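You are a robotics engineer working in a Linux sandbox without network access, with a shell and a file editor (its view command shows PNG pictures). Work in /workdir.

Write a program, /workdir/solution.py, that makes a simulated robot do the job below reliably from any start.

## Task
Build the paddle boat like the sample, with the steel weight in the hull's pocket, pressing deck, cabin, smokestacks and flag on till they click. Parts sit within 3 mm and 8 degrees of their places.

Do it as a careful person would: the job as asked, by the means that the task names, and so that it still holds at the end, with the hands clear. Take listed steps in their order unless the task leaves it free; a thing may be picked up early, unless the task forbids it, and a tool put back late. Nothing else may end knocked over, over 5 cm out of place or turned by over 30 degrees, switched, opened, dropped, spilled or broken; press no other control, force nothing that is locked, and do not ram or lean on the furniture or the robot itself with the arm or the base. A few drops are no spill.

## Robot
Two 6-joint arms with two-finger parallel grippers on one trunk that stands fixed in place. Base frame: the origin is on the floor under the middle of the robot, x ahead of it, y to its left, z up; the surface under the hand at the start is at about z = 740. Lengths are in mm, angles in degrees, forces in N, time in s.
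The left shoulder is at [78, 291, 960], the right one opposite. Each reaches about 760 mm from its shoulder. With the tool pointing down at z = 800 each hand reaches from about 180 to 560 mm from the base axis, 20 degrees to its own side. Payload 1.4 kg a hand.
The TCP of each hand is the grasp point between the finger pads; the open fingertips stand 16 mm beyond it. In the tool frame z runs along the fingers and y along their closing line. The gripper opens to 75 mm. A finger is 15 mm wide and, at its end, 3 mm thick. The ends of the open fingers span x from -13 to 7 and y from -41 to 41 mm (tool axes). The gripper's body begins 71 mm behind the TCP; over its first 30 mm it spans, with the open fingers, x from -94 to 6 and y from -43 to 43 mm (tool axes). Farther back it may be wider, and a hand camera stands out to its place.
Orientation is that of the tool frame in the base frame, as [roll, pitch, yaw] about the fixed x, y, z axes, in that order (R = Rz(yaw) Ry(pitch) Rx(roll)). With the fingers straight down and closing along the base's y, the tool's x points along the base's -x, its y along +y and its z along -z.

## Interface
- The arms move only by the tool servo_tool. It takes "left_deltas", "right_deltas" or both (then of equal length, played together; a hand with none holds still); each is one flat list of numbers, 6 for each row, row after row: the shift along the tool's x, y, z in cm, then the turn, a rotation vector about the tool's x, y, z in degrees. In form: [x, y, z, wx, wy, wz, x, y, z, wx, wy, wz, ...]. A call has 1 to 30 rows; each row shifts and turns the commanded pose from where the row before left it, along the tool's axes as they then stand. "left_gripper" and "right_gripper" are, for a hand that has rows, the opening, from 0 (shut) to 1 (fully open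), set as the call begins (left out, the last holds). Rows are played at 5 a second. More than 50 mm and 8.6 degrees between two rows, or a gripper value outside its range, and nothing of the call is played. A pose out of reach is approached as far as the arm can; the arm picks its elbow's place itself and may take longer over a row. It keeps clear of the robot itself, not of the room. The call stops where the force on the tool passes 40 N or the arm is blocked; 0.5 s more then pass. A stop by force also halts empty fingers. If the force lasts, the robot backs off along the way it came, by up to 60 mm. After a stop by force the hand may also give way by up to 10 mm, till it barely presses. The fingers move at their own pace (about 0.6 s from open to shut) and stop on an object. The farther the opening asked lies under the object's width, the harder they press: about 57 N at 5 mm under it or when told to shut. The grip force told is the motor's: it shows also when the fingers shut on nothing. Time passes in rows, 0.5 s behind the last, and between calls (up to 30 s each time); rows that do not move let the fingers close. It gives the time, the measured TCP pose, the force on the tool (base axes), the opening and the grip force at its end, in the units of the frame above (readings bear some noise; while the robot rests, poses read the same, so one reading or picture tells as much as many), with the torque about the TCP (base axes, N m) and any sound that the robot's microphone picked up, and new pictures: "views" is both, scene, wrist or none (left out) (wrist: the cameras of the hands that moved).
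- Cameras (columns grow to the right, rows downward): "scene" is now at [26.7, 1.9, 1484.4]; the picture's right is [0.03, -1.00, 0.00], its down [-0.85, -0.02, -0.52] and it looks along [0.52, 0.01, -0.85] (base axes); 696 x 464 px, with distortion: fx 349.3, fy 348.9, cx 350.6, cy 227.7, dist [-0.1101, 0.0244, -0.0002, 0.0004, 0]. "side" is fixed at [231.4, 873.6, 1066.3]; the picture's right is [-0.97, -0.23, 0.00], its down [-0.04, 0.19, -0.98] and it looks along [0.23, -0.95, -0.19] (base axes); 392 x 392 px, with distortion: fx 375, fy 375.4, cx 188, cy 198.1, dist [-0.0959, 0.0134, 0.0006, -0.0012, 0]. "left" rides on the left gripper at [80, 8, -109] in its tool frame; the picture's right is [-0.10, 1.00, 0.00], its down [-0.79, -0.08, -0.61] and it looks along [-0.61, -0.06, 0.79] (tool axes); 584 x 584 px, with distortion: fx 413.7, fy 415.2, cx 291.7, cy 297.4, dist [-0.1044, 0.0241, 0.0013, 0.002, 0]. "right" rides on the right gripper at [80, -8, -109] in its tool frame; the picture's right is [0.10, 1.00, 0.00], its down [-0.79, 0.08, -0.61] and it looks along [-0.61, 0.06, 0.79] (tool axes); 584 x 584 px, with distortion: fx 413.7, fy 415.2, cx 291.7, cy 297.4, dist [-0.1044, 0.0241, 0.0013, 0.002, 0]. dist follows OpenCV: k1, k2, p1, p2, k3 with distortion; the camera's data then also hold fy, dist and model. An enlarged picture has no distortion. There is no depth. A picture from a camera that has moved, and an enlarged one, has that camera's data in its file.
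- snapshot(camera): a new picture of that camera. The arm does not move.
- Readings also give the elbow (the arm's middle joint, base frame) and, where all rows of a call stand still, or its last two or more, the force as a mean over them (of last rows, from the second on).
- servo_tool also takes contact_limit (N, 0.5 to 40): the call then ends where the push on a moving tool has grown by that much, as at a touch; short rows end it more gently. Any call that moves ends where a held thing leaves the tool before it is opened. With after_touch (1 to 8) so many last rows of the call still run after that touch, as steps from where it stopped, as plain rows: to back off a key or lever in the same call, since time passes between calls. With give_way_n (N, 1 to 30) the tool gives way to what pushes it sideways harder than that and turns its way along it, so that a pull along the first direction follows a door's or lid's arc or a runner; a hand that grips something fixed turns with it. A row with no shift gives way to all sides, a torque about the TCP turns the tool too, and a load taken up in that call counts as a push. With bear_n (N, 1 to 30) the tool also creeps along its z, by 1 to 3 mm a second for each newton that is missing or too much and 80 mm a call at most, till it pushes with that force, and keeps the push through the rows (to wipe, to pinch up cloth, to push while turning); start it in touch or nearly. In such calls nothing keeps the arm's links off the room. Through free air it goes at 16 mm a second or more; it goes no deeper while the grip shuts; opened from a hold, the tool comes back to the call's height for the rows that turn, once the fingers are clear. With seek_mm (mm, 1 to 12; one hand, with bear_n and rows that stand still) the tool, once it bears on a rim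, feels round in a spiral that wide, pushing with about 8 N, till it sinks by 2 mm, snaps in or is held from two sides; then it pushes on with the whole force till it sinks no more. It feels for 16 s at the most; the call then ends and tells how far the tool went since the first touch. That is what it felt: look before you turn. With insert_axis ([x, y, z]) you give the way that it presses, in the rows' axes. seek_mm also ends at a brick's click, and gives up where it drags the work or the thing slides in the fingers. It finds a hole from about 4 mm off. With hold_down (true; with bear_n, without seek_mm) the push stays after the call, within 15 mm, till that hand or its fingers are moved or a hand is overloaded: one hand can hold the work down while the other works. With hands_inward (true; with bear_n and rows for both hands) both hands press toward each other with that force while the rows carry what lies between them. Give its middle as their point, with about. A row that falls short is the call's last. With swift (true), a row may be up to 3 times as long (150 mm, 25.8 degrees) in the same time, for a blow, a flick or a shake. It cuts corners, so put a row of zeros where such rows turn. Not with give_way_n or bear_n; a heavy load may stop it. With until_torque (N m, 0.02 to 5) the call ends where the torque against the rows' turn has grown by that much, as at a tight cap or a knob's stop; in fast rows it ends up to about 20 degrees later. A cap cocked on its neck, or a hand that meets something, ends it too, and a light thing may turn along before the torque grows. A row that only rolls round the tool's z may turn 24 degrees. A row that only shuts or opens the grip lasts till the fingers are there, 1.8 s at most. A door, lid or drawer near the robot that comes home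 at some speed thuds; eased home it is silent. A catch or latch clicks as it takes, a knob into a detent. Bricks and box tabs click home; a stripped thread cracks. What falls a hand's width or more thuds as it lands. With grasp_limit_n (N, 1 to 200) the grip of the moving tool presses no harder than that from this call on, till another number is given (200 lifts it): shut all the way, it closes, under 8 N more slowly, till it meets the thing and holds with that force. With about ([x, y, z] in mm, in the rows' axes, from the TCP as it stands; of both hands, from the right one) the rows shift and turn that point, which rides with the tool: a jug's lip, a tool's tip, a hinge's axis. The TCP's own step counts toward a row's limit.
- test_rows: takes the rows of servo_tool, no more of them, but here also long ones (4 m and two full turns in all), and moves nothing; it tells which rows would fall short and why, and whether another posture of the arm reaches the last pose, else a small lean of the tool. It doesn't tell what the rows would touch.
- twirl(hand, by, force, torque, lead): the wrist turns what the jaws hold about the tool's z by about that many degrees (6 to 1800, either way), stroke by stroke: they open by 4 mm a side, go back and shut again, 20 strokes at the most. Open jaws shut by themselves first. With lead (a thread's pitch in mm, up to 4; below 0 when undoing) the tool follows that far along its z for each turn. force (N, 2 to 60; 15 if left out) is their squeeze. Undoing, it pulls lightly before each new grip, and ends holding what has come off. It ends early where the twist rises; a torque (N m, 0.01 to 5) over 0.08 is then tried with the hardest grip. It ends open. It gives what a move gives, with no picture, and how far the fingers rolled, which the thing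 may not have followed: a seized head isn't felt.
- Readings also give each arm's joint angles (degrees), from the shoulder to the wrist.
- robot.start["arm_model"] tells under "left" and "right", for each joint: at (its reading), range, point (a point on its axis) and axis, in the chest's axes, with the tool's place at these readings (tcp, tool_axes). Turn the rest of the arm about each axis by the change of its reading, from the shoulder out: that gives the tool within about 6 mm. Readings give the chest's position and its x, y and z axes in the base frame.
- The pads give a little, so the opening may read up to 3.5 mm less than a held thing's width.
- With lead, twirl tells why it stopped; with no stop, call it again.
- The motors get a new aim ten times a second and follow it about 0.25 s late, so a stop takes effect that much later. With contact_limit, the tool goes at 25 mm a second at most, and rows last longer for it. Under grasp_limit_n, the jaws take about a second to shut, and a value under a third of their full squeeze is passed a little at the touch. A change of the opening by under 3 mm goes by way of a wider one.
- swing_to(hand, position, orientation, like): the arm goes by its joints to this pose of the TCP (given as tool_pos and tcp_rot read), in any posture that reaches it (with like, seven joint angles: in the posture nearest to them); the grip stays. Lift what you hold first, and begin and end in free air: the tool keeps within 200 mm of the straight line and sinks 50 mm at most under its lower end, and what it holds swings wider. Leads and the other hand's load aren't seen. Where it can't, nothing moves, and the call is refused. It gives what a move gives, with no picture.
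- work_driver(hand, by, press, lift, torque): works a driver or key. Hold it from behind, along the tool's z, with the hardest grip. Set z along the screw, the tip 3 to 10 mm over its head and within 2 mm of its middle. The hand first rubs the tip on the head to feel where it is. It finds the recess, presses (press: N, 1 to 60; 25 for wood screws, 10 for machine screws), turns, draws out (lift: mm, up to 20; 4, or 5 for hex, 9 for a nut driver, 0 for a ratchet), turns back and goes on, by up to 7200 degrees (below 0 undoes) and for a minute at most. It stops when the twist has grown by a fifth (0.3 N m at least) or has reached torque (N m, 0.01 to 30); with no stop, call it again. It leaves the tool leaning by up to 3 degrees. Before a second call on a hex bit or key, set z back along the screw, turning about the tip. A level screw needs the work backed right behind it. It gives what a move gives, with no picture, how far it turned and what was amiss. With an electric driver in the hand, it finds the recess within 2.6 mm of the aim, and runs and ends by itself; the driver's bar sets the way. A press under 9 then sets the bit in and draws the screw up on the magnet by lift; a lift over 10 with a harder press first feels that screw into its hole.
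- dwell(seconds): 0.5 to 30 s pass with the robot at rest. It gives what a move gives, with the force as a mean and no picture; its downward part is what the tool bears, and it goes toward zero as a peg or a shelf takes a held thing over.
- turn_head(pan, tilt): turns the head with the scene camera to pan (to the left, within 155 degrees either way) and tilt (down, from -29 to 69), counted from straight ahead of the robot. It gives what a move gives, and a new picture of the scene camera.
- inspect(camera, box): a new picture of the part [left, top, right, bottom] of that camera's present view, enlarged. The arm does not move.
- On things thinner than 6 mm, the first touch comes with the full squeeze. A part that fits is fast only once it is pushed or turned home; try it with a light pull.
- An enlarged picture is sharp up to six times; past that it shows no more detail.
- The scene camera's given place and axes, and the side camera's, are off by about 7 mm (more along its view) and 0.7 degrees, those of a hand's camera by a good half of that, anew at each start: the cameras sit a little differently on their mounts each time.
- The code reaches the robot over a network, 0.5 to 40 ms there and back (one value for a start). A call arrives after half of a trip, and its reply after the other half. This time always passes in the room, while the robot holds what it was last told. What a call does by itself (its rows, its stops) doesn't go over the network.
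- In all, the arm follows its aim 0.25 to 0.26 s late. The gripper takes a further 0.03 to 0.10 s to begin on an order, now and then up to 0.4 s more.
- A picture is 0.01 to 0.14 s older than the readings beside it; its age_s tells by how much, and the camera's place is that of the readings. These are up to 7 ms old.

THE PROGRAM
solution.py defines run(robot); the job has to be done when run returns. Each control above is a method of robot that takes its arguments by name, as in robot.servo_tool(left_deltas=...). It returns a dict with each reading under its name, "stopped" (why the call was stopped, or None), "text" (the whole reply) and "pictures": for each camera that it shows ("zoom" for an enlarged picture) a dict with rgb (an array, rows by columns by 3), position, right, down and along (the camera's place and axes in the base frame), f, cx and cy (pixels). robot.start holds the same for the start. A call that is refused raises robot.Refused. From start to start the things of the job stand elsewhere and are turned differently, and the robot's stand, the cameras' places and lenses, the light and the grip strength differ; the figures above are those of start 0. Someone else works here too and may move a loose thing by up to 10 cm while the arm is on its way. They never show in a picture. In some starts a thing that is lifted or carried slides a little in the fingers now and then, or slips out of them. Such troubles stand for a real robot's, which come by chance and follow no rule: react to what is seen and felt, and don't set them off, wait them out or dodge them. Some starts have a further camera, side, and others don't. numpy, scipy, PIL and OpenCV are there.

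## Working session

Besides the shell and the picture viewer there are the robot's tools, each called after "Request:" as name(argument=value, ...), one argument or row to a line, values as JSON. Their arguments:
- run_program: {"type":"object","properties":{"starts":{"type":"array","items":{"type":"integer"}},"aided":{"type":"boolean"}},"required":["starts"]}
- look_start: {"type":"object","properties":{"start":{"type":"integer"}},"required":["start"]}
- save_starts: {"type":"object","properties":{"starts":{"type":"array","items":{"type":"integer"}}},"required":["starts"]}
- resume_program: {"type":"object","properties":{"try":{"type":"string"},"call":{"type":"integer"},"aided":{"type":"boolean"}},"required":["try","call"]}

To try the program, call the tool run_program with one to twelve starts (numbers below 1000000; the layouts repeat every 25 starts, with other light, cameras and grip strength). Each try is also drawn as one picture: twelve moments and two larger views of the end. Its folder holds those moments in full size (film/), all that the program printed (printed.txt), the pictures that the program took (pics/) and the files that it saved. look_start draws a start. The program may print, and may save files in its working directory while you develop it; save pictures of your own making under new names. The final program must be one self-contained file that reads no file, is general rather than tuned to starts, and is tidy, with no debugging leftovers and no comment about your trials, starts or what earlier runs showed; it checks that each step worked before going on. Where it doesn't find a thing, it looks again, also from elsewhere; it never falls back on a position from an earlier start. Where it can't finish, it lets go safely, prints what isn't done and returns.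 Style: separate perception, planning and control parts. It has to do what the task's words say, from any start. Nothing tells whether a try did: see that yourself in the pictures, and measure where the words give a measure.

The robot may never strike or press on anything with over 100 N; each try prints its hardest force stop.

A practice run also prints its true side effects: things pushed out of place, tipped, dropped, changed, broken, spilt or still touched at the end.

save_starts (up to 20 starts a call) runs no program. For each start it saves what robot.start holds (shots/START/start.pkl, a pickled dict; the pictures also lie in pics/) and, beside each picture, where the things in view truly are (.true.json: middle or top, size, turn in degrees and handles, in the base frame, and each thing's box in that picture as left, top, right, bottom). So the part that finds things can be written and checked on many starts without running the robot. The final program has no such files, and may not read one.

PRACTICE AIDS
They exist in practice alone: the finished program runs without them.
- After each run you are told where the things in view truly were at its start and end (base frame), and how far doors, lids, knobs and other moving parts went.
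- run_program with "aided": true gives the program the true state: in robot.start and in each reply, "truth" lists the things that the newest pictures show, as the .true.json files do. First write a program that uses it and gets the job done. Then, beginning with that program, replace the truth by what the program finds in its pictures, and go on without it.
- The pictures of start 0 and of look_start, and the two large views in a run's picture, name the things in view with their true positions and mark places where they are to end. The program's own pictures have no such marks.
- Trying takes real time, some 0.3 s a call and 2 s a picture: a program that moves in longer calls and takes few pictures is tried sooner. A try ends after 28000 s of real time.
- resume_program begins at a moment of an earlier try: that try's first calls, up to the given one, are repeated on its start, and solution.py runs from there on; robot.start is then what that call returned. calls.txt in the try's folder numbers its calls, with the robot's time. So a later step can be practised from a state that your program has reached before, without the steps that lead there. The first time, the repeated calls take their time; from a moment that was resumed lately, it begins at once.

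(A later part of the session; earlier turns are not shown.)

```bash
cd /workdir; cat dev/task.py
```

```text
from eyes import *
from plan import *
from contextlib import suppress

TRIES = 9
RUB_FORCES = (0.8, 1.3)
PRESS_FORCES = (3.0, 5.0, 7.0, 9.0, 12.0, 15.0, 19.0)


class Builder:
    """Does the job, step by step."""

    def __init__(self, robot):
        self.rig = Rig(robot)
        self.eyes = Eyes(self.rig)
        self.arms = []

    @property
    def scene(self):
        return self.eyes.scene

    def park(self, arm):
        if np.abs(arm.q - PARKED).max() > 3.0:
            self.travel(arm, PARKED)
        if arm.adrift:
            arm.anchor()

    def travel(self, arm, goal, opening=None, pace=35.0):
        """Takes an arm to joint angles by a free way, with the other arm parked."""
        for other in self.arms:
            if other is not arm and goal is not PARKED:
                self.park(other)
        width = max(arm.opening, opening or 0.0)
        arm.follow(Space(self.scene, self.arms).route(arm, goal, width, arm.held), pace, opening)
        arm.bias = np.eye(4)

    def prepare(self):
        for arm in self.rig.arms.values():
            arm.follow([[PARKED]], opening=75.0)
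            arm.anchor()
        self.eyes.survey()
        for hand, arm in self.rig.arms.items():
            start = self.rig.robot.start
            arm.model = ArmModel(hand, self.scene.base, inverse(read_pose(start, hand)) @ reported_pose(start["pictures"][hand]))
        for arm in self.rig.arms.values():
            self.arms.append(arm)
            if not self.calibrate(arm):
                self.park(arm)
                self.arms.remove(arm)

    def calibrate(self, arm):
        """Shows the hull to the hand's camera from several sides; tells whether the arm can be used."""
        seen, tried = 0, []
        while seen < 3 and len(tried) < 6:
            views = viewpoints(Space(self.scene, self.arms), arm, np.array([0, 0, 14.0]), 200.0 if seen else 250.0, 15.0 if seen else 30.0)
            if not views:
                break
            q = max((view[0] for view in views[:12]), key=lambda q: min((np.linalg.norm(q - other) for other in tried), default=0))
            tried.append(q)
            self.travel(arm, q)
            seen += self.eyes.sight_boats(arm, first=not seen)
        log("calibrated", arm.hand, seen, arm.model.errors)  # dev
        return seen >= 2

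    def locate(self, kind, seat):
        """A loose part of a kind; where none is known, the head and then the hands look for one."""
        def known():
            return sorted((part for part in self.scene.loose if part.kind is kind), key=lambda part: gap(part.pose, seat)[0])

        if not known():
            for arm in self.arms:
                self.park(arm)
            self.eyes.survey()
        spots, unseen = list(table_points(115.0)), self.eyes.unseen
        while spots and not known():
            spot = spots.pop(int(np.argmax([(np.linalg.norm(unseen - spot, axis=1) < 90).sum() for spot in spots])))
            unseen = unseen[np.linalg.norm(unseen - spot, axis=1) > 90]
            self.look_at(spot, kind)
        if not known():
            raise Setback(f"the {kind.name} was not found")
        return known()[0]

    def look_at(self, spot, kind, lost=None):
        """Looks for a part around a spot with the hand that has the steepest view of it."""
        space = Space(self.scene, self.arms)
        views = [(ray[2], arm, q) for arm in self.arms for q, ray in viewpoints(space, arm, spot, 230.0, 40.0)[:1]]
        if views:
            _, arm, q = min(views, key=lambda view: view[0])
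            self.travel(arm, q, 75.0)
            self.eyes.search(arm, kind, lost)

    def peer(self, arm, part):
        """Takes a hand to where its camera sees as much as it can of a part in or behind the boat."""
        views = viewpoints(Space(self.scene, self.arms), arm, part.middle, 180.0, 15.0)
        if views:
            self.travel(arm, min((q for q, _ in views), key=lambda q: round(4 * self.scene.hidden(part, arm.model.eye(q)))))

    def confirm(self, arm, part, spread=None):
        """Makes sure that a loose part lies about where it is thought to."""
        if not self.eyes.sight(arm, part, spread):
            self.eyes.search(arm, part.kind, lost=part)
            raise Setback(f"the {part.kind.name} is not where it was")

    def grasp(self, transfer, part):
        """Goes to a part and shuts the fingers on it."""
        arm, grip = transfer.arm, transfer.grip
        planned = part.pose
        twin = inverse(planned) @ transfer.pick.pose

        def tool(back=0.0):
            return part.pose @ twin @ grip.pose @ shift(z=-back)

        arm.bias = np.eye(4)
        if self.scene.hidden(part, arm.model.eye(arm.joints(tool(STANDOFF)))) > HIDDEN / 2:
            self.peer(arm, part)
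            self.confirm(arm, part)
        self.travel(arm, arm.joints(tool(STANDOFF)), transfer.pick.opening)
        for back in (STANDOFF - 12.0, 0.0):
            self.confirm(arm, part)
            if gap(planned, part.pose)[0] > 10.0 or gap(planned, part.pose)[1] > 14.0:
                raise Setback(f"the {part.kind.name} lies otherwise than planned")
            arm.line(tool(back), pace=9.0, tolerance=None if back else 1.3)
        arm.grip(0.0)
        log("gripped", arm.opening, grip.width)  # dev
        if not -4.5 < arm.opening - grip.width < 0.3:
            arm.grip(transfer.pick.opening)
            arm.line(tool(STANDOFF), pace=8.0)
            self.eyes.search(arm, part.kind, lost=part)
            raise Setback(f"the grip on the {part.kind.name} failed")
        self.scene.loose.remove(part)
        slid = np.clip((inverse(arm.tool) @ tool())[:3, 3], -3.0, 3.0) * [1, 0, 1]
        arm.held, arm.width = Part(part.kind, shift(*slid) @ inverse(grip.pose)), grip.width

    def check_held(self, arm, seat):
        """Looks at the held part; returns how far it is from its seat."""
        if not (arm.holding and self.eyes.sight_held(arm, seat)):
            raise Setback(f"the {arm.held.kind.name} does not show in the hand")
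        return -arm.miss(seat @ inverse(arm.held.pose), arm.held.pose[:3, 3])

    def carry(self, arm, seat, height):
        """Lifts the held part and brings it over a seat."""
        arm.line(shift(z=14.0) @ arm.tool, pace=6.0)
        arm.bias = np.eye(4)
        self.travel(arm, arm.joints(shift(z=height) @ seat @ inverse(arm.held.pose)), pace=25.0)

    def line_up(self, arm, seat):
        """Brings the held part a little over its fit, so that sinking will take it in; returns how far over."""
        part, kind = arm.held, arm.held.kind
        weights = np.array([1, 1, 0.2 * kind.play, 0.3, 0.3, 0.0 if kind.axis == 2 else np.radians(kind.shape.radius)])

        def left():
            return arm.aim(shift(z=kind.lead) @ seat @ inverse(part.pose), part.pose[:3, 3], kind.hover)

        for _ in range(6):
            if max(np.linalg.norm(left()[0] * weights), abs(left()[0][2]), 1.8 * np.linalg.norm(left()[0][3:5])) > 3.5:
                slope = arm.jacobian(part.pose[:3, 3])[:3, 1]
                arm.line(shift(*(kind.hover * slope / slope[2] + [0, 0, kind.lead])) @ seat @ inverse(part.pose), pace=6.0)
            arm.settle(left, weights, 0.8 * kind.play)
            height = self.check_held(arm, seat)[2] - kind.lead
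            log("lined", height, left()[0])  # dev
            if np.linalg.norm(left()[0] * weights) < kind.play:
                break
        return max(height, 0.0)

    def corner_in(self, arm, seat):
        """Starts a box in a fit without a chamfer: one corner first, which is then slid into the fit's corner."""
        part, point = arm.held, arm.held.pose[:3, 3]

        def cocked(x, y):
            corner = seat[:3, 3] + part.kind.shape.high * [x, y, -1]
            return shift(*(corner - [2.0 * x, 2.0 * y, 0])) @ turn(1, 3.5 * x) @ turn(0, -6.0 * y) @ shift(*-corner) @ seat

        x, y = min(((-1, -1), (-1, 1), (1, -1), (1, 1)),
                   key=lambda signs: hand_costs(arm, (cocked(*signs) @ inverse(part.pose))[None], 15.0, True)[0])
        arm.sink(self.line_up(arm, cocked(x, y)) + 4.5, point)
        arm.shove([(0, 3.0 * y, 0), (3.0 * x, 0, 0), (0, 3.0 * y, 0), (x, y, 0)], point)
        arm.push([x, y, -1.5], point, seat @ inverse(part.pose), pace=1.0)

    def engage(self, arm, seat):
        """Gets the held part started in its fit; returns the seat as it was felt."""
        kind, clicks = arm.held.kind, self.rig.clicks
        aim = Aim(seat[:3, 3] - arm.eye, kind.play)
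        self.check_held(arm, seat)
        for _ in range(8):
            spot = aim.best()
            if kind.chamfered:
                arm.sink(self.line_up(arm, shift(*spot) @ seat) + 4.0, arm.held.pose[:3, 3])
            else:
                self.corner_in(arm, shift(*spot) @ seat)
            for force in RUB_FORCES + (None,):
                if self.rig.clicks > clicks:
                    return shift(*spot) @ seat
                off = self.check_held(arm, seat)
                log("sunk", force, spot, off, arm.force)  # dev
                if off[2] < kind.lead - 2.0:
                    return shift(*spot) @ seat
                if force is None or np.linalg.norm(off[:2] - spot) > 3.0:
                    break
                aim.missed(off[:2])
                arm.sink(1.5, arm.held.pose[:3, 3])
                arm.rub(force, arm.held.pose[:3, 3])
            arm.line(shift(z=6.0) @ arm.tool, pace=4.0)
        raise Setback(f"the {kind.name} does not go in")

    def lower(self, arm, seat):
        """Lowers the held part to the middle of a loose fit."""
        point = arm.held.pose[:3, 3]
        arm.line(shift(z=-1.5) @ seat @ inverse(arm.held.pose), pace=2.5)
        for _ in range(3):
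            off = self.check_held(arm, seat)
            log("lowered", off, arm.force)  # dev
            if arm.held.kind is AXLE and np.linalg.norm(off[:2]) > 1.7:
                arm.line(shift(z=3.0) @ arm.tool, pace=2.5)
                arm.settle(lambda: arm.aim(seat @ inverse(arm.held.pose), point, 2.0), (1, 1, 0.2, 0.3, 0.3, 0.3), 0.8, 5)
            elif off[2] < 1.2:
                return
            arm.sink(4.0, point)

    def press(self, arm, seat, clicks):
        """Lowers the held part into a tight fit and presses harder and harder, till more clicks have been heard."""
        goal, point = seat @ inverse(arm.held.pose), arm.held.pose[:3, 3]
        arm.line(shift(z=-1.5) @ goal, pace=2.5)
        log("lowered", arm.miss(goal, point), arm.force)  # dev
        for force in PRESS_FORCES:
            if self.rig.clicks == clicks:
                arm.push([0, 0, -force], point, goal)
                log("pushed", force, arm.miss(goal, point), arm.force)  # dev
            if self.rig.clicks == clicks and force > 6.0:
                arm.rub(2.0, point)
        arm.push([0, 0, 0], point, goal)

    def release(self, arm, stop):
        """Lets go, backs off and looks how the part lies."""
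        part = Part(arm.held.kind, arm.tool @ arm.held.pose @ inverse(stop.pose) @ stop.rest)
        arm.held = None
        self.scene.loose.append(part)
        arm.grip(stop.opening)
        arm.line(arm.tool @ shift(z=-STANDOFF), pace=8.0)
        if self.scene.hidden(part, arm.eye) > 0.75 * HIDDEN:
            self.peer(arm, part)
        self.confirm(arm, part, SET_DOWN)
        return part

    def put_down(self, arm, stop):
        self.carry(arm, stop.pose, HOVER)
        self.eyes.sight_held(arm, stop.pose)
        arm.line(shift(z=-1.5) @ stop.pose @ inverse(arm.held.pose), pace=4.0)
        self.release(arm, stop)

    def fit_in(self, transfer, part):
        """Takes the part that was just grasped to its seat, and enters it in the boat if it then sits right."""
        arm, kind, seat, clicks = transfer.arm, part.kind, transfer.drop.pose, self.rig.clicks
        if started(part, seat):
            felt = nearest_twin(kind, arm.tool @ arm.held.pose, seat)
        else:
            self.carry(arm, seat, HOVER + kind.lead)
            felt = self.engage(arm, seat)
        if kind.clicks:
            self.press(arm, felt, clicks)
        else:
            self.lower(arm, felt)
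        self.eyes.sight_held(arm, seat)
        part = self.release(arm, transfer.drop)
        aside, above, angle = seat_error(kind, part.pose, seat)
        log("RESULT", kind.name, part.pose[:3, 3] - seat[:3, 3], angle, "clicked", self.rig.clicks > clicks)  # dev
        if kind.clicks and self.rig.clicks > clicks:
            sits = np.hypot(aside, above) < 3.5
        else:
            sits = np.hypot(aside, above) < (0.8 if kind.clicks else 2.3) and angle < 4.0
        if not sits:
            raise Setback(f"the {kind.name} does not sit right")
        self.scene.loose.remove(part)
        self.scene.set_built(self.scene.built + [Part(kind, seat)])

    def recover(self, transfer):
        """After a setback: sets down what the hand still holds, and takes the hand clear."""
        arm = transfer.arm
        if arm.holding:
            self.put_down(arm, Planner(self.scene, self.arms, arm.held).set_aside(transfer))
        elif arm.held is not None:
            log("LOST", arm.tool @ arm.held.pose[:, 3])  # dev
            arm.held = None
            arm.line(shift(z=30.0) @ arm.tool)
        elif Space(self.scene, self.arms).room(arm, arm.q, arm.tool, arm.opening) < 8.0:
            arm.line(arm.tool @ shift(z=-STANDOFF / 2))
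        if arm.adrift:
            self.park(arm)

    def plan(self, part, seat, failed):
        """The part's next transfer; where there is none, the part is looked at more closely."""
        try:
            return Planner(self.scene, self.arms, part, failed).transfer(seat)
        except Setback:
            self.look_at(part.middle, part.kind, lost=part)
            raise

    def mount(self, kind, seat):
        """Gets a part of a kind into its seat."""
        failed, pending = [], None
        for _ in range(TRIES):
            try:
                if pending is not None:
                    self.recover(pending)
                    pending = None
                checkpoint(self)  # dev
                part = self.locate(kind, seat)
                transfer = pending = self.plan(part, seat, failed)
                log("PLAN", kind.name, transfer.arm.hand, transfer.cost, "final", transfer.final, "w", transfer.grip.width, transfer.pick.opening, transfer.drop.opening, part.middle, "tilt", np.degrees(np.arccos([-(s.pose @ transfer.grip.pose)[2, 2] for s in (transfer.pick, transfer.drop)])))  # dev
                self.grasp(transfer, part)
                if transfer.final:
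                    return self.fit_in(transfer, part)
                self.put_down(transfer.arm, transfer.drop)
                pending = None
            except Setback as setback:
                log("SETBACK", setback)  # dev
                print(f"Setback: {setback}.")
                failed += [pending] if pending is not None else []
        if pending is not None:
            self.recover(pending)
        raise Setback(f"the {kind.name} could not be fitted")

    def build(self):
        if self.scene is None:  # dev
            self.prepare()
        for _ in range(3):
            for kind, seat in self.scene.open_steps():
                self.mount(kind, seat)
            for arm in self.arms:
                self.park(arm)
            self.eyes.review()
            if not self.scene.open_steps():
                return

    def withdraw(self):
        """Lets go of what a hand still holds, as low as it can, and takes the hands clear."""
        for arm in self.arms:
            with suppress(Setback):
                if arm.holding:
                    arm.feel_down()
                    arm.grip(arm.width + 12.0)
                    arm.line(arm.tool @ shift(z=-STANDOFF), pace=8.0)
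                arm.held = None
                self.park(arm)


def run(robot):
    builder = Builder(robot)
    try:
        builder.build()
    except Setback as setback:
        print(f"Stopped: {setback}.")
        builder.withdraw()
    steps = BUILD_ORDER if builder.scene is None else builder.scene.open_steps()
    print("Not done: " + ", ".join(kind.name for kind, _ in steps) + "." if steps else "The boat is built.")
```

```bash
cd /workdir; cat dev/head.txt dev/geom.py dev/kin.py dev/scene.py dev/eyes.py
```

```text
"""Builds the paddle boat.

The head camera finds the hull and the loose parts by fitting shape models to its picture. The hands' cameras then tell
where the soft arms truly are. Each part is grasped, lined up over its fit by sight, lowered, pressed till it clicks if
it is one that does, and checked once it has been let go. Lengths are in mm, angles in degrees and forces in N.
"""
from contextlib import suppress
from copy import copy
from dataclasses import dataclass
from functools import cached_property, lru_cache

import cv2
import numpy as np
from scipy.spatial import ConvexHull
import numpy as np
import cv2


def rotvec(v):
    """Rotation matrix of a rotation vector in radians."""
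    return cv2.Rodrigues(np.asarray(v, float))[0]


def logrot(R):
    """Rotation vector (radians) of a rotation matrix."""
    w = np.array([R[2, 1] - R[1, 2], R[0, 2] - R[2, 0], R[1, 0] - R[0, 1]]) / 2
    s, c = np.linalg.norm(w), (np.trace(R) - 1) / 2
    if s > 1e-6:
        return w * np.arctan2(s, c) / s
    return w if c > 0 else cv2.Rodrigues(np.ascontiguousarray(R))[0].ravel()


def frame(R=None, p=(0, 0, 0)):
    M = np.eye(4)
    if R is not None:
        M[:3, :3] = R
    M[:3, 3] = p
    return M


def shift(x=0.0, y=0.0, z=0.0):
    return frame(None, (x, y, z))


def turn(axis, degrees):
    """Frame turned about its x (0), y (1) or z (2) axis."""
    c, s = np.cos(np.radians(degrees)), np.sin(np.radians(degrees))
    i, j = (axis + 1) % 3, (axis + 2) % 3
    M = np.eye(4)
    M[i, i], M[i, j], M[j, i], M[j, j] = c, -s, s, c
    return M


def inverse(M):
    return frame(M[:3, :3].T, -M[:3, :3].T @ M[:3, 3])


def apply(M, points):
    return np.asarray(points, float) @ M[:3, :3].T + M[:3, 3]


def unit(v):
    v = np.asarray(v, float)
    return v / np.maximum(np.linalg.norm(v, axis=-1, keepdims=True), 1e-12)


def twist(v):
    """Frame of a step (x, y, z in mm, then a rotation vector in degrees)."""
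    return frame(rotvec(np.radians(v[3:])), v[:3])


def untwist(M):
    return np.r_[M[:3, 3], np.degrees(logrot(M[:3, :3]))]


def gap(A, B):
    """Distance (mm) and angle (degrees) between two frames."""
    v = untwist(inverse(A) @ B)
    return np.linalg.norm(v[:3]), np.linalg.norm(v[3:])


def offset(A, B, point=(0, 0, 0)):
    """The shift of a point that rides with a frame from A to B, and the turn; in the outer axes."""
    return np.r_[apply(B, point) - apply(A, point), np.degrees(logrot(B[:3, :3] @ A[:3, :3].T))]


def blend(A, B, t):
    """Frame on the straight way from A to B."""
    return frame(A[:3, :3] @ rotvec(t * logrot(A[:3, :3].T @ B[:3, :3])), A[:3, 3] + t * (B[:3, 3] - A[:3, 3]))


def heading(M):
    return np.degrees(np.arctan2(M[1, 0], M[0, 0]))


def wrap(a, period=360.0):
    return (a + period / 2) % period - period / 2
import numpy as np
from copy import copy
from geom import *

HANDS = ("left", "right")
SIDE = {"left": -1.0, "right": 1.0}
JOINT_LOW = np.array([-148.0, -88.0, 24.0, -88.0, 2.0, -118.0])
JOINT_HIGH = np.array([173.0, 118.0, 175.0, 88.0, 178.0, 118.0])
UPPER_ARM, FOREARM, FOREARM_BEND = 264.0, np.hypot(245.0, 60.0), np.degrees(np.arctan2(60.0, 245.0))
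WRIST_LINK, TOOL_LENGTH, TOOL_CRANK = 74.0, 166.3, 44.0
TOOL_DOWN = np.diag([-1.0, 1.0, -1.0, 1.0])


def arm_root(hand):
    return np.array([60.0, -300.0 * SIDE[hand], 960.0])


def arm_links(hand, q):
    """Frames behind each of the six joints, then the tool's frame."""
    s = SIDE[hand]
    steps = (frame(None, arm_root(hand)) @ turn(2, s * q[0]),
             shift(20.0) @ turn(1, q[1]),
             shift(z=UPPER_ARM) @ turn(1, q[2] - 90),
             shift(245.0, 0, 60.0) @ turn(1, q[3] - 90),
             shift(z=-WRIST_LINK) @ turn(0, -s * (q[4] - 90)),
             turn(2, -s * q[5]),
             shift(-TOOL_CRANK, 0, -TOOL_LENGTH) @ TOOL_DOWN)
    links, M = [], np.eye(4)
    for step in steps:
        M = M @ step
        links.append(M)
    return links


def forward(hand, q):
    return arm_links(hand, q)[-1]


def solve_arm(hand, tools):
    """Joint angles for one tool frame or a stack of them; NaN where the arm is too short."""
    tools = np.asarray(tools)
    s = SIDE[hand]
    x, z, p = tools[..., :3, 0], tools[..., :3, 2], tools[..., :3, 3]
    w = p - TOOL_CRANK * x - TOOL_LENGTH * z - arm_root(hand)
    azimuth = np.arctan2(w[..., 1], w[..., 0])
    out = np.stack([np.cos(azimuth), np.sin(azimuth), 0 * azimuth], -1)
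    across = np.stack([-np.sin(azimuth), np.cos(azimuth), 0 * azimuth], -1)
    lean = np.arctan2((z * out).sum(-1), -z[..., 2])
    swing = np.arcsin(np.clip((z * across).sum(-1), -1, 1))
    ahead = out * np.cos(lean)[..., None] + np.sin(lean)[..., None] * np.array([0, 0, 1.0])
    roll = np.arctan2((x * np.cross(z, ahead)).sum(-1), -(x * ahead).sum(-1))
    r = np.hypot(w[..., 0], w[..., 1]) - 20.0 - WRIST_LINK * np.sin(lean)
    h = w[..., 2] + WRIST_LINK * np.cos(lean)
    with np.errstate(invalid="ignore"):
        bend = np.arccos((r * r + h * h - UPPER_ARM ** 2 - FOREARM ** 2) / (2 * UPPER_ARM * FOREARM))
    shoulder = np.degrees(np.arctan2(r, h) - np.arctan2(FOREARM * np.sin(bend), UPPER_ARM + FOREARM * np.cos(bend)))
    elbow = np.degrees(bend) + FOREARM_BEND
    return np.stack([s * np.degrees(azimuth), shoulder, elbow, 180 - np.degrees(lean) - shoulder - elbow,
                     90 - s * np.degrees(swing), -s * np.degrees(roll)], -1)


def joint_margin(q):
    """Degrees left to the nearest joint limit; very negative out of reach."""
    return np.nan_to_num(np.minimum(q - JOINT_LOW, JOINT_HIGH - q), nan=-999.0).min(-1)


def joint_axes(hand, links):
    s = SIDE[hand]
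    axes = [s * links[0][:3, 2], links[1][:3, 1], links[2][:3, 1], links[3][:3, 1], -s * links[4][:3, 0], -s * links[5][:3, 2]]
    return np.array(axes), np.array([link[:3, 3] for link in links[:6]])


def jacobian(hand, q, point):
    """Shift (mm) of a point in the tool's frame, and turn (degrees), for a degree at each joint; in the base's axes."""
    links = arm_links(hand, q)
    axes, origins = joint_axes(hand, links)
    return np.vstack([np.radians(np.cross(axes, apply(links[-1], point) - origins)).T, axes.T])


STIFFNESS = np.radians([80.0, 80.0, 80.0, 10.0, 10.0, 10.0])    # N m for each degree between command and joint
DEAD_BAND = np.array([0.25, 0.8, 0.65, 0.48, 0.42, 0.43])       # degrees of command that friction swallows
BACKLASH = np.array([0.155, 0.04, 0.015, 0.03, 0.07, 0.07])
FLEX = np.array([0.0, 0.045, 0.03, 0.25, 0.7, 0.0])             # degrees of unread sag for each N m
MASSES = ((1, 1.3, (0, 0, 132)), (2, 1.0, (125, 0, 45)), (3, 0.45, (30, 0, -55)), (4, 0.4, (0, 0, 0)), (5, 0.7, (0, 0, -70)))
# Balls that cover the arm down to the gripper's body: link, middle, radius.
ARM_BALLS = ([(1, (0, 0, z), 55) for z in (0, 70, 140, 200, 264)]
             + [(2, (x, 0, 60 * x / 245), 48) for x in (60, 120, 185, 245)]
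             + [(3, (20, 0, -74), 42), (3, (95, 0, -74), 34), (5, (0, 0, -45), 42)])


def sag(hand, q):
    links = arm_links(hand, q)
    axes, origins = joint_axes(hand, links)
    load = np.zeros(6)
    for link, mass, middle in MASSES:
        lever = apply(links[link], middle) - origins[:link + 1]
        load[:link + 1] += 9.81e-3 * mass * (lever[:, 0] * axes[:link + 1, 1] - lever[:, 1] * axes[:link + 1, 0])
    return FLEX * load


def push_offset(hand, q, point, force):
    """How far the joints' commands must lie beyond the joints for a point of the tool to push with a force."""
    return np.degrees(jacobian(hand, q, point)[:3].T @ force) / 1000.0 / STIFFNESS


def arm_balls(hand, q):
    links = arm_links(hand, q)
    return np.array([apply(links[link], middle) for link, middle, _ in ARM_BALLS]), np.array([b[2] for b in ARM_BALLS], float)


MODEL_SPREAD = np.array([0.4, 0.4, 0.4, 3, 3, 3, 12, 12, 10, 0.5, 0.5, 0.8, 0.6, 0.6, 0.8, 0.15, 0.15, 0.15])


class ArmModel:
    """Where the hand and its camera truly are for given readings, learnt from the camera's sightings of the boats.

    The unknowns are the joints' offsets, the error in the shoulder's place and that in the camera's mount."""

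    def __init__(self, hand, base, mount):
        self.hand, self.base, self.rated_mount = hand, base, mount
        self.errors = np.r_[np.zeros(10), -1.0, np.zeros(7)]
        self.covariance = np.diag(MODEL_SPREAD ** 2)

    def doubted(self):
        """The same model, but far less sure of itself."""
        model = copy(self)
        model.covariance = self.covariance + np.diag(np.r_[0.3 * MODEL_SPREAD[:12], np.zeros(6)] ** 2)
        return model

    def footing(self, errors=None):
        errors = self.errors if errors is None else errors
        root = shift(*arm_root(self.hand))
        return self.base @ root @ twist(errors[6:12]) @ inverse(root)

    @property
    def mount(self):
        return self.rated_mount @ twist(self.errors[12:])

    def tool(self, q):
        return self.footing() @ forward(self.hand, q + self.errors[:6] + sag(self.hand, q))

    def eye(self, q):
        return (self.tool(q) @ self.mount)[:3, 3]

    def rough_joints(self, tools):
        return solve_arm(self.hand, inverse(self.footing()) @ tools) - self.errors[:6]

    def joints(self, tool):
        q = self.rough_joints(tool)
        return q - sag(self.hand, q)

    def expect(self, q):
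        """The camera's pose, its covariance, and how it changes with each unknown."""
        bent = q + sag(self.hand, q)

        def camera(errors):
            return self.footing(errors) @ forward(self.hand, bent + errors[:6]) @ self.rated_mount @ twist(errors[12:])

        M = camera(self.errors)
        J = np.array([untwist(inverse(M) @ camera(self.errors + step)) for step in 0.01 * np.eye(18)]).T / 0.01
        return M, J @ self.covariance @ J.T + np.diag([0.6, 0.6, 0.6, 0.15, 0.15, 0.15]) ** 2, J

    def learn(self, q, seen, covariance):
        """Takes in a camera pose that was fitted with the expected one as its prior."""
        M, expected, J = self.expect(q)
        gain = self.covariance @ J.T @ np.linalg.inv(expected)
        self.errors = self.errors + gain @ untwist(inverse(M) @ seen)
        self.covariance = self.covariance - gain @ (expected - covariance) @ gain.T
        self.covariance += np.diag(np.r_[[0.02] * 6, [0.15] * 3, [0.02] * 3, [0.0] * 6] ** 2)
from fit import *
from models import *
from kin import *


def within(box, points, margin=0.0):
    x, y = points[..., 0], points[..., 1]
    return (x > box[0] - margin) & (x < box[1] + margin) & (y > box[2] - margin) & (y < box[3] + margin)


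def ground(points, margin=0.0):
    """Height of the board or the table under each point."""
    return np.where(within(BOARD, points, margin), 0.0, TABLE_TOP)


def off_board(point):
    """The direction that leads off the board at the edge nearest to a point."""
    x, y, _ = point
    return np.array([(-1, 0, 0), (1, 0, 0), (0, -1, 0), (0, 1, 0)])[np.argmax([BOARD[0] - x, x - BOARD[1], BOARD[2] - y, y - BOARD[3]])]


def nearest_twin(kind, pose, seat):
    return min((seat @ twin for twin in kind.twins), key=lambda twin: gap(pose, twin)[1])


def seat_error(kind, pose, seat):
    """How a part lies off its seat: sideways and upward in mm, and the angle."""
    def off_axis(axis):
        return np.degrees(np.arccos(min(1.0, abs(pose[:3, axis] @ seat[:3, axis]))))

    angle = gap(pose, nearest_twin(kind, pose, seat))[1] if kind.axis is None else off_axis(kind.axis)
    if kind is WEIGHT:
        angle = max(off_axis(0), angle / 2)     # its roll is seen only half as well
    return np.linalg.norm(pose[:2, 3] - seat[:2, 3]), pose[2, 3] - seat[2, 3], angle


def unspun(kind, pose, like):
    """A part's pose; if the part is round, turned about its axis to lie like another."""
    return pose if kind.axis is None else pose @ turn(kind.axis, untwist(inverse(pose) @ like)[3 + kind.axis])


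def started(part, seat):
    """Whether a part lies in the fit of a seat, so that it need not be lifted."""
    aside, above, angle = seat_error(part.kind, part.pose, seat)
    return aside < (4.5 if part.kind is AXLE else 2.2) and above < min(part.kind.lead - 1.5, 10.0 if part.kind.clicks else 3.0) and angle < 5.0


class Part:
    def __init__(self, kind, pose, score=0.0):
        self.kind, self.pose, self.score = kind, pose, score

    @property
    def middle(self):
        return apply(self.pose, self.kind.shape.centre)

    def body(self):
        return Body(self.kind.shape, [self.pose], matched=False)


class Scene:
    """What is known of the bench: the robot's base in the hull's frame, the loose parts and the boat so far."""

    def __init__(self, base):
        self.base, self.loose, self.built = base, [], []
        self.boat = HULL

    def set_built(self, parts):
        self.built = list(parts)
        self.boat = merged([(HULL, UPRIGHT)] + [(part.kind.shape, part.pose, part.kind.clicks) for part in self.built])

    def open_steps(self):
        return [(kind, seat) for kind, seat in BUILD_ORDER
                if not any(part.kind is kind and gap(part.pose, seat)[0] < 8.0 for part in self.built)]

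    def lacking(self, kind):
        """How many parts of a kind are not accounted for."""
        return sum(k is kind for k, _ in BUILD_ORDER) - sum(part.kind is kind for part in self.loose + self.built)

    def bodies(self, without=None, matched=False):
        """All that can show in a picture; the two boats can serve to place the camera."""
        return ([Body(self.boat, [UPRIGHT], matched), Body(SAMPLE_BOAT, [UPRIGHT], matched), Body(FITTINGS, [UPRIGHT], False)]
                + [part.body() for part in self.loose if part is not without])

    def hidden(self, part, eye):
        """The share of a part that the boat hides from an eye."""
        sights = apply(part.pose, part.kind.shape.skin[::25]) - eye
        return np.mean(self.boat.cast(eye, unit(sights))[0] < np.linalg.norm(sights, axis=1) - 12.0)

    def robot_body(self, joints):
        """The robot's stand and arms, as far as they hide the bench from the head."""
        shape = Shape()
        shape.slab(rectangle(*STAND[:4]), *STAND[4:], GREY)
        cube = np.array([(x, y, z) for x in (-1, 1) for y in (-1, 1) for z in (-1, 1)])
        for hand, q in joints.items():
            balls = [middle + 0.65 * radius * cube for middle, radius in zip(*arm_balls(hand, q))]
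            for a, b in zip(balls, balls[1:]):
                shape.solid(np.vstack([a, b]), GREY)
        return Body(shape.done(), [self.base], matched=False)


def resting(shape, M, level=None):
    """The poses in which a shape with this turn and middle can lie: flat, or leaning over the board's edge."""
    middle = apply(M, shape.centre)
    if level is not None:
        return [shift(z=level - apply(M, shape.vertices)[:, 2].min()) @ M]
    skin = apply(M, shape.skin[::1 + len(shape.skin) // 1500]) - middle
    low = skin[skin[:, 2] < skin[:, 2].min() + 2.5]
    on_board = within(BOARD, low + middle)
    poses = []
    if within(BOARD, middle + low.mean(0), 4.0):
< truncated lines 377-393 >
...es or resting(shape, M, TABLE_TOP)


def propped(kind, M):
    """Other poses in which a part that reaches over the board's edge could lean on it."""
    points = apply(M, kind.shape.vertices)
    if within(BOARD, points).all() or not within(BOARD, points, 12.0).any():
        return []
    outward = off_board(points.mean(0))
    foot = points[np.argmax(points @ (outward - [0, 0, 0.5]))]
    return [shift(*foot[:2], TABLE_TOP) @ frame(rotvec(np.radians(angle) * np.cross([0, 0, 1], outward))) @ shift(*-foot) @ M
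            for angle in ((-10, 10) if kind.lean(M) > 5.0 else (12, 24))]
from see import *
from arm import *

SEARCH_ORDER = (CABIN, AXLE, STACK, RING, FLAG, DECK, WEIGHT)
HEAD_TILT = 57.0
CLOSE_SURE, HELD_SURE = 0.48, 0.36
HIDDEN = 0.6                                # the hidden share of a part from which on it can't be fitted
HELD = (3.0, 0.7, 3.0, 2.0, 8.0, 2.0)       # how a part may lie between the pads, in the tool's axes
UNMOVED = (0.3, 0.3, 0.3, 0.5, 1.0, 0.5)    # how it may lie if it has not slid since the last look
SEATED = (1.0, 2.0, 0.4, 1.0, 2.0, 1.5)     # how it may lie in a loose fit
SET_DOWN = (2.0, 2.0, 1.2, 4.0, 4.0, 6.0)   # how a part may lie just after it was let go


def table_points(step):
    x, y = np.meshgrid(np.arange(TABLE[0], TABLE[1] - 20, step), np.arange(TABLE[2], TABLE[3] + 1, step))
    return np.c_[x.ravel(), y.ravel(), np.zeros(x.size)]


def corners_of(kind, pose, margin=0.0):
    low, high = kind.shape.low - margin, kind.shape.high + margin
    return apply(pose, [(x, y, z) for x in (low[0], high[0]) for y in (low[1], high[1]) for z in (low[2], high[2])])


def best_fit(finder, part, spread, carrier=()):
    """Fits a part and the camera, starting from where the part was and, if need be, from around there."""
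    kind, camera = part.kind, finder.picture.chain[0]
    starts = [(part.pose, np.zeros(6))]
    if carrier:
        starts += [(part.pose, (0, 0, 0, 0, angle, 0)) for angle in (-15, 15)]
    else:
        starts += [(pose, np.zeros(6)) for pose in propped(kind, part.pose)]
    starts += [(part.pose, aside) for aside in 6.0 * np.vstack([np.eye(3, 6), -np.eye(3, 6)])]
    first, tries = camera.M, []
    for guess, aside in starts:
        camera.M = first
        tries.append((finder.fit(kind, guess, spread, carrier, aside), camera.M, camera.covariance, finder.matches))
        if tries[-1][0].score > kind.plain:
            break
    seen, camera.M, camera.covariance, finder.matches = max(tries, key=lambda fit: fit[0].score)
    return seen


def outline_support(matches):
    """The share of all the matched outlines that the picture bears out; little outline counts as little support."""
    lengths = np.array([match.lengths[match.outline].sum() for match in matches])
    return lengths @ [match.support() for match in matches] / (lengths.sum() + 60.0)


class Eyes:
    """Takes the pictures, and from them keeps the scene and the arms' models true. It moves no arm."""

    def __init__(self, rig):
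        self.rig, self.scene = rig, None
        self.lenses = rig.robot.start["pictures"]
        self.white = {}
        self.unseen = table_points(20.0)

    def head_view(self, pan):
        return self.rig.call("turn_head", pan=float(pan), tilt=HEAD_TILT)["pictures"]["scene"]

    def find_hull(self):
        """The robot's base in the hull's frame, roughly."""
        for pan in (0, -40, 40):
            data = self.head_view(pan)
            for hull in Finder(Picture(data, white=whiteness(data["rgb"])), [], BOARD_HEIGHT).find(EMPTY_HULL):
                return inverse(hull.pose)
        raise Setback("the hull is not in sight")

    def head_picture(self, base, boat):
        """A sharp picture of the whole bench, placed by the boats, with the base that follows from it."""
        x, y, _ = inverse(base)[:3, 3]
        lens = self.head_view(np.degrees(np.arctan2(y, x)))
        points = np.vstack([table_points(20.0) + [0, 0, z] for z in (TABLE_TOP, 40.0)])
        pixels = lens_pixels(lens, apply(inverse(base @ reported_pose(lens)), points))
        size = np.array(lens["rgb"].shape[1::-1])
        tile, low, high = size // 4, np.maximum(pixels.min(0), 0), np.minimum(pixels.max(0), size)
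        counts = np.ceil((high - low - 10) / (tile - 10)).astype(int)
        tiles = []
        for left in np.linspace(low[0], high[0] - tile[0], counts[0]):
            for top in np.linspace(low[1], high[1] - tile[1], counts[1]):
                corner = np.maximum([left, top], 0).astype(int)
                if ((pixels > corner) & (pixels < corner + tile)).all(1).sum() > 5:
                    tiles.append(self.rig.call("inspect", camera="scene", box=np.r_[corner, corner + tile].tolist())["pictures"]["zoom"])
        picture, base, support = place_head(mosaic(tiles), base, boat)
        log("head", support)  # dev
        if support < 0.4:
            raise Setback("the boat does not look as it should")
        return picture, base

    def survey(self):
        """Finds the loose parts with the head camera. The arms must be parked."""
        if self.scene is None:
            picture, base = self.head_picture(self.find_hull(), HULL)
            self.scene = Scene(base)
        else:
            picture, _ = self.head_picture(self.scene.base, self.scene.boat)
        scene = self.scene
        earlier, scene.loose = scene.loose, []
        robot = scene.robot_body({hand: arm.q for hand, arm in self.rig.arms.items()})
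        finder = Finder(picture, scene.bodies() + [robot])
        for kind in SEARCH_ORDER:
            scene.loose += finder.find(kind, scene.lacking(kind))
        points = table_points(20.0)
        pixels = picture.project(points)
        self.unseen = points[~picture.inside(pixels) | (cast(picture, scene.bodies()[:2] + [robot], pixels)[2] >= 0)]
        for part in earlier:
            if scene.lacking(part.kind) and all(np.linalg.norm(part.middle - other.middle) > 17 for other in scene.loose):
                scene.loose.append(part)
        log_survey(picture, scene)  # dev

    def review(self):
        """Looks at the boat with the head. A part that a later step has shifted in its loose fit counts as loose again."""
        scene = self.scene
        picture, _ = self.head_picture(scene.base, scene.boat)
        for kind, seat in BUILD_ORDER:
            if kind in (AXLE, RING):
                part = next(part for part in scene.built if part.kind is kind)
                scene.set_built(other for other in scene.built if other is not part)
                finder = Finder(picture, scene.bodies())
                seen = finder.fit(kind, part.pose, SEATED)
                log("REVIEW", kind.name, seen.score, seen.pose[:3, 3] - seat[:3, 3])  # dev
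                log_picture("review", picture, finder.matches, False)  # dev
                if seen.score > HELD_SURE and np.hypot(*seat_error(kind, seen.pose, seat)[:2]) < 2.2:
                    scene.set_built(scene.built + [part])
                else:
                    scene.loose.append(seen)

    def hand_bodies(self, arm, camera, matched=False):
        tool = [camera, inverse(arm.model.mount)]
        return ([Body(shape, tool + [shift(y=side * arm.opening / 2)], matched) for side, shape in FINGERS.items()]
                + [Body(CARRIAGE, tool, False)])

    def hand_picture(self, arm, focus=None):
        """A picture from a hand's camera, enlarged on some points or whole, and that camera's pose to be fitted."""
        expected, covariance, _ = arm.model.expect(arm.angles)
        camera = Pose(expected, covariance)
        camera.M = arm.bias @ expected
        lens = self.lenses[arm.hand]
        if focus is None:
            data = self.rig.call("snapshot", camera=arm.hand)["pictures"][arm.hand]
        else:
            size = lens["rgb"].shape[0]
            pixels = np.clip(lens_pixels(lens, apply(inverse(camera.M), focus)), 0, size)
            half = np.clip(np.ptp(pixels, axis=0).max() / 2, size / 7, size / 2)
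            middle = np.clip((pixels.min(0) + pixels.max(0)) / 2, half, size - half)
            corner = (middle - half).astype(int)
            data = self.rig.call("inspect", camera=arm.hand, box=np.r_[corner, corner + int(2 * half)].tolist())["pictures"]["zoom"]
        white = self.white.setdefault(arm.hand, whiteness(data["rgb"]))
        dump_view(data, arm, self, camera)  # dev
        return Picture(data, [camera], white), camera

    def accept(self, arm, camera):
        """Takes a fitted camera as the truth of where the hand is."""
        log("  camera", untwist(inverse(camera.prior) @ camera.M))  # dev
        arm.model.learn(arm.angles, camera.M, camera.covariance)
        arm.bias = camera.M @ inverse(arm.model.expect(arm.angles)[0])

    def fit_mount(self, arm, picture):
        """Finds how the camera sits on the hand, from the open fingers in its picture."""
        mount = Pose(arm.model.rated_mount, [2.5, 2.5, 4.0, 0.3, 0.3, 0.3])
        chain, picture.chain = picture.chain, [mount]
        matches = align([picture], [Body(shape, [shift(y=side * arm.opening / 2)]) for side, shape in FINGERS.items()]
                        + [Body(CARRIAGE, [UPRIGHT], False)], (25.0, 15.0, 8.0, 5.0))
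        log("mount", untwist(inverse(mount.prior) @ mount.M), np.array([100 * m.support(2.5) for m in matches]))  # dev
        log_picture("mount", picture, matches)  # dev
        arm.model.rated_mount, picture.chain = mount.M, chain

    def sight_boats(self, arm, first=False):
        """Learns where the hand is from the boats in its picture; tells whether they were seen well."""
        picture, camera = self.hand_picture(arm)
        if first:
            self.fit_mount(arm, picture)
            camera = Pose(*arm.model.expect(arm.angles)[:2])
            picture.chain = [camera]
        bodies, hand = self.scene.bodies(matched=True), self.hand_bodies(arm, camera)
        recentre(picture, camera, bodies[:2], hand)
        matches = align([picture], bodies + hand, (20.0, 12.0, 7.0, 4.0, 3.0))
        support = outline_support(matches)
        log("boats", support)  # dev
        log_picture("boats", picture, matches)  # dev
        if support > 0.55:
            self.accept(arm, camera)
        return support > 0.55

    def place_camera(self, arm, picture, screens):
        """Fits a hand's camera to the boats, with some bodies in the way; returns the boats as bodies.

        Where they do not show as expected, the arm's model is doubted and they are sought farther off."""
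        camera, boats = picture.chain[0], self.scene.bodies(matched=True)[:2]
        start, reaches = camera.M, scale_at(picture, arm.tool[:3, 3]) * np.array([7.0, 4.0, 2.0, 1.0])
        matches = align([picture], boats + screens, reaches[2:], 250)
        best = (outline_support(matches), camera.M, camera.information, arm.model)
        doubted = arm.model.doubted()
        for by_colour in (False, True):
            if matches and best[0] < 0.65:
                camera.M, camera.information = start, np.linalg.inv(doubted.expect(arm.angles)[1])
                if by_colour:
                    recentre(picture, camera, boats, screens)
                support = outline_support(align([picture], boats + screens, reaches, 250))
                if support > max(best[0] + 0.12, 0.45):
                    best = (support, camera.M, camera.information, doubted)
        log("  placed", best[0], best[3] is doubted, untwist(inverse(start) @ best[1]))  # dev
        support, camera.M, camera.information, arm.model = best
        return self.scene.bodies(matched=support > 0.25)[:2]

    def finder(self, arm, focus, part):
        """A finder for one part, loose or held, in an enlarged picture from a hand's camera."""
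        picture, camera = self.hand_picture(arm, focus)
        others = self.scene.bodies(part)[2:] + self.hand_bodies(arm, camera)
        own = Body(part.kind.shape, [camera, inverse(arm.model.mount), part.pose], False) if part is arm.held else part.body()
        return Finder(picture, self.place_camera(arm, picture, others + [own]) + others)

    def sight(self, arm, part, spread=None):
        """Fits a part that is not in the hand, starting from where it was; tells whether it is there.

        One that the boat hides is taken to be there."""
        finder = self.finder(arm, corners_of(part.kind, part.pose, 14.0 if spread is None else 25.0), part)
        if self.scene.hidden(part, arm.eye) > HIDDEN:
            return self.take(arm, finder, part, Part(part.kind, part.pose, 1.0), CLOSE_SURE)
        return self.take(arm, finder, part, best_fit(finder, part, spread), CLOSE_SURE)

    def sight_held(self, arm, seat):
        """Fits the part in the hand, together with the boat under it; tells whether it is there."""
        part, kind = arm.held, arm.held.kind
        placed = Part(kind, arm.tool @ part.pose)
        finder = self.finder(arm, np.vstack([corners_of(kind, placed.pose, 8.0), corners_of(kind, seat, 24.0)]), part)
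        camera = finder.picture.chain[0]
        carrier = [camera, inverse(arm.model.mount)]
        if self.scene.hidden(placed, arm.eye) > HIDDEN / 2:
            seen = Part(kind, part.pose, 1.0)
        elif not part.score:
            seen = best_fit(finder, part, HELD, carrier)
        else:
            seen = finder.fit(kind, part.pose, UNMOVED, carrier)
            if seen.score < part.score - 0.15 or np.any(np.array(gap(seen.pose, part.pose)) > (0.4, 1.2)):
                slid = best_fit(finder, part, HELD, carrier)
                seen = slid if slid.score > seen.score + 0.05 else seen
        return self.take(arm, finder, part, seen, HELD_SURE)

    def take(self, arm, finder, part, seen, least):
        """Takes a sighting as the truth about a part and the hand, if it is good enough."""
        log("sight", part.kind.name, seen.score, untwist(inverse(part.pose) @ seen.pose), np.array([100 * m.support() for m in finder.matches]))  # dev
        log_picture(part.kind.name, finder.picture, finder.matches)  # dev
        if seen.score > least:
            part.pose, part.score = unspun(part.kind, seen.pose, part.pose), seen.score
            self.accept(arm, finder.picture.chain[0])
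        return seen.score > least

    def search(self, arm, kind, lost=None):
        """Looks for a part of a kind in the whole of a hand's picture, and enters it in the scene."""
        picture, camera = self.hand_picture(arm)
        if lost in self.scene.loose:
            self.scene.loose.remove(lost)
        self.place_camera(arm, picture, self.scene.bodies()[2:] + self.hand_bodies(arm, camera))
        picture.chain = [camera.M]
        found = Finder(picture, self.scene.bodies() + self.hand_bodies(arm, camera.M)).find(kind, 1, max(SURE, kind.plain - 0.2))
        log("search", kind.name, [(part.score, part.middle) for part in found])  # dev
        log_picture("search", picture, [])  # dev
        self.scene.loose += found
        return bool(found)
```

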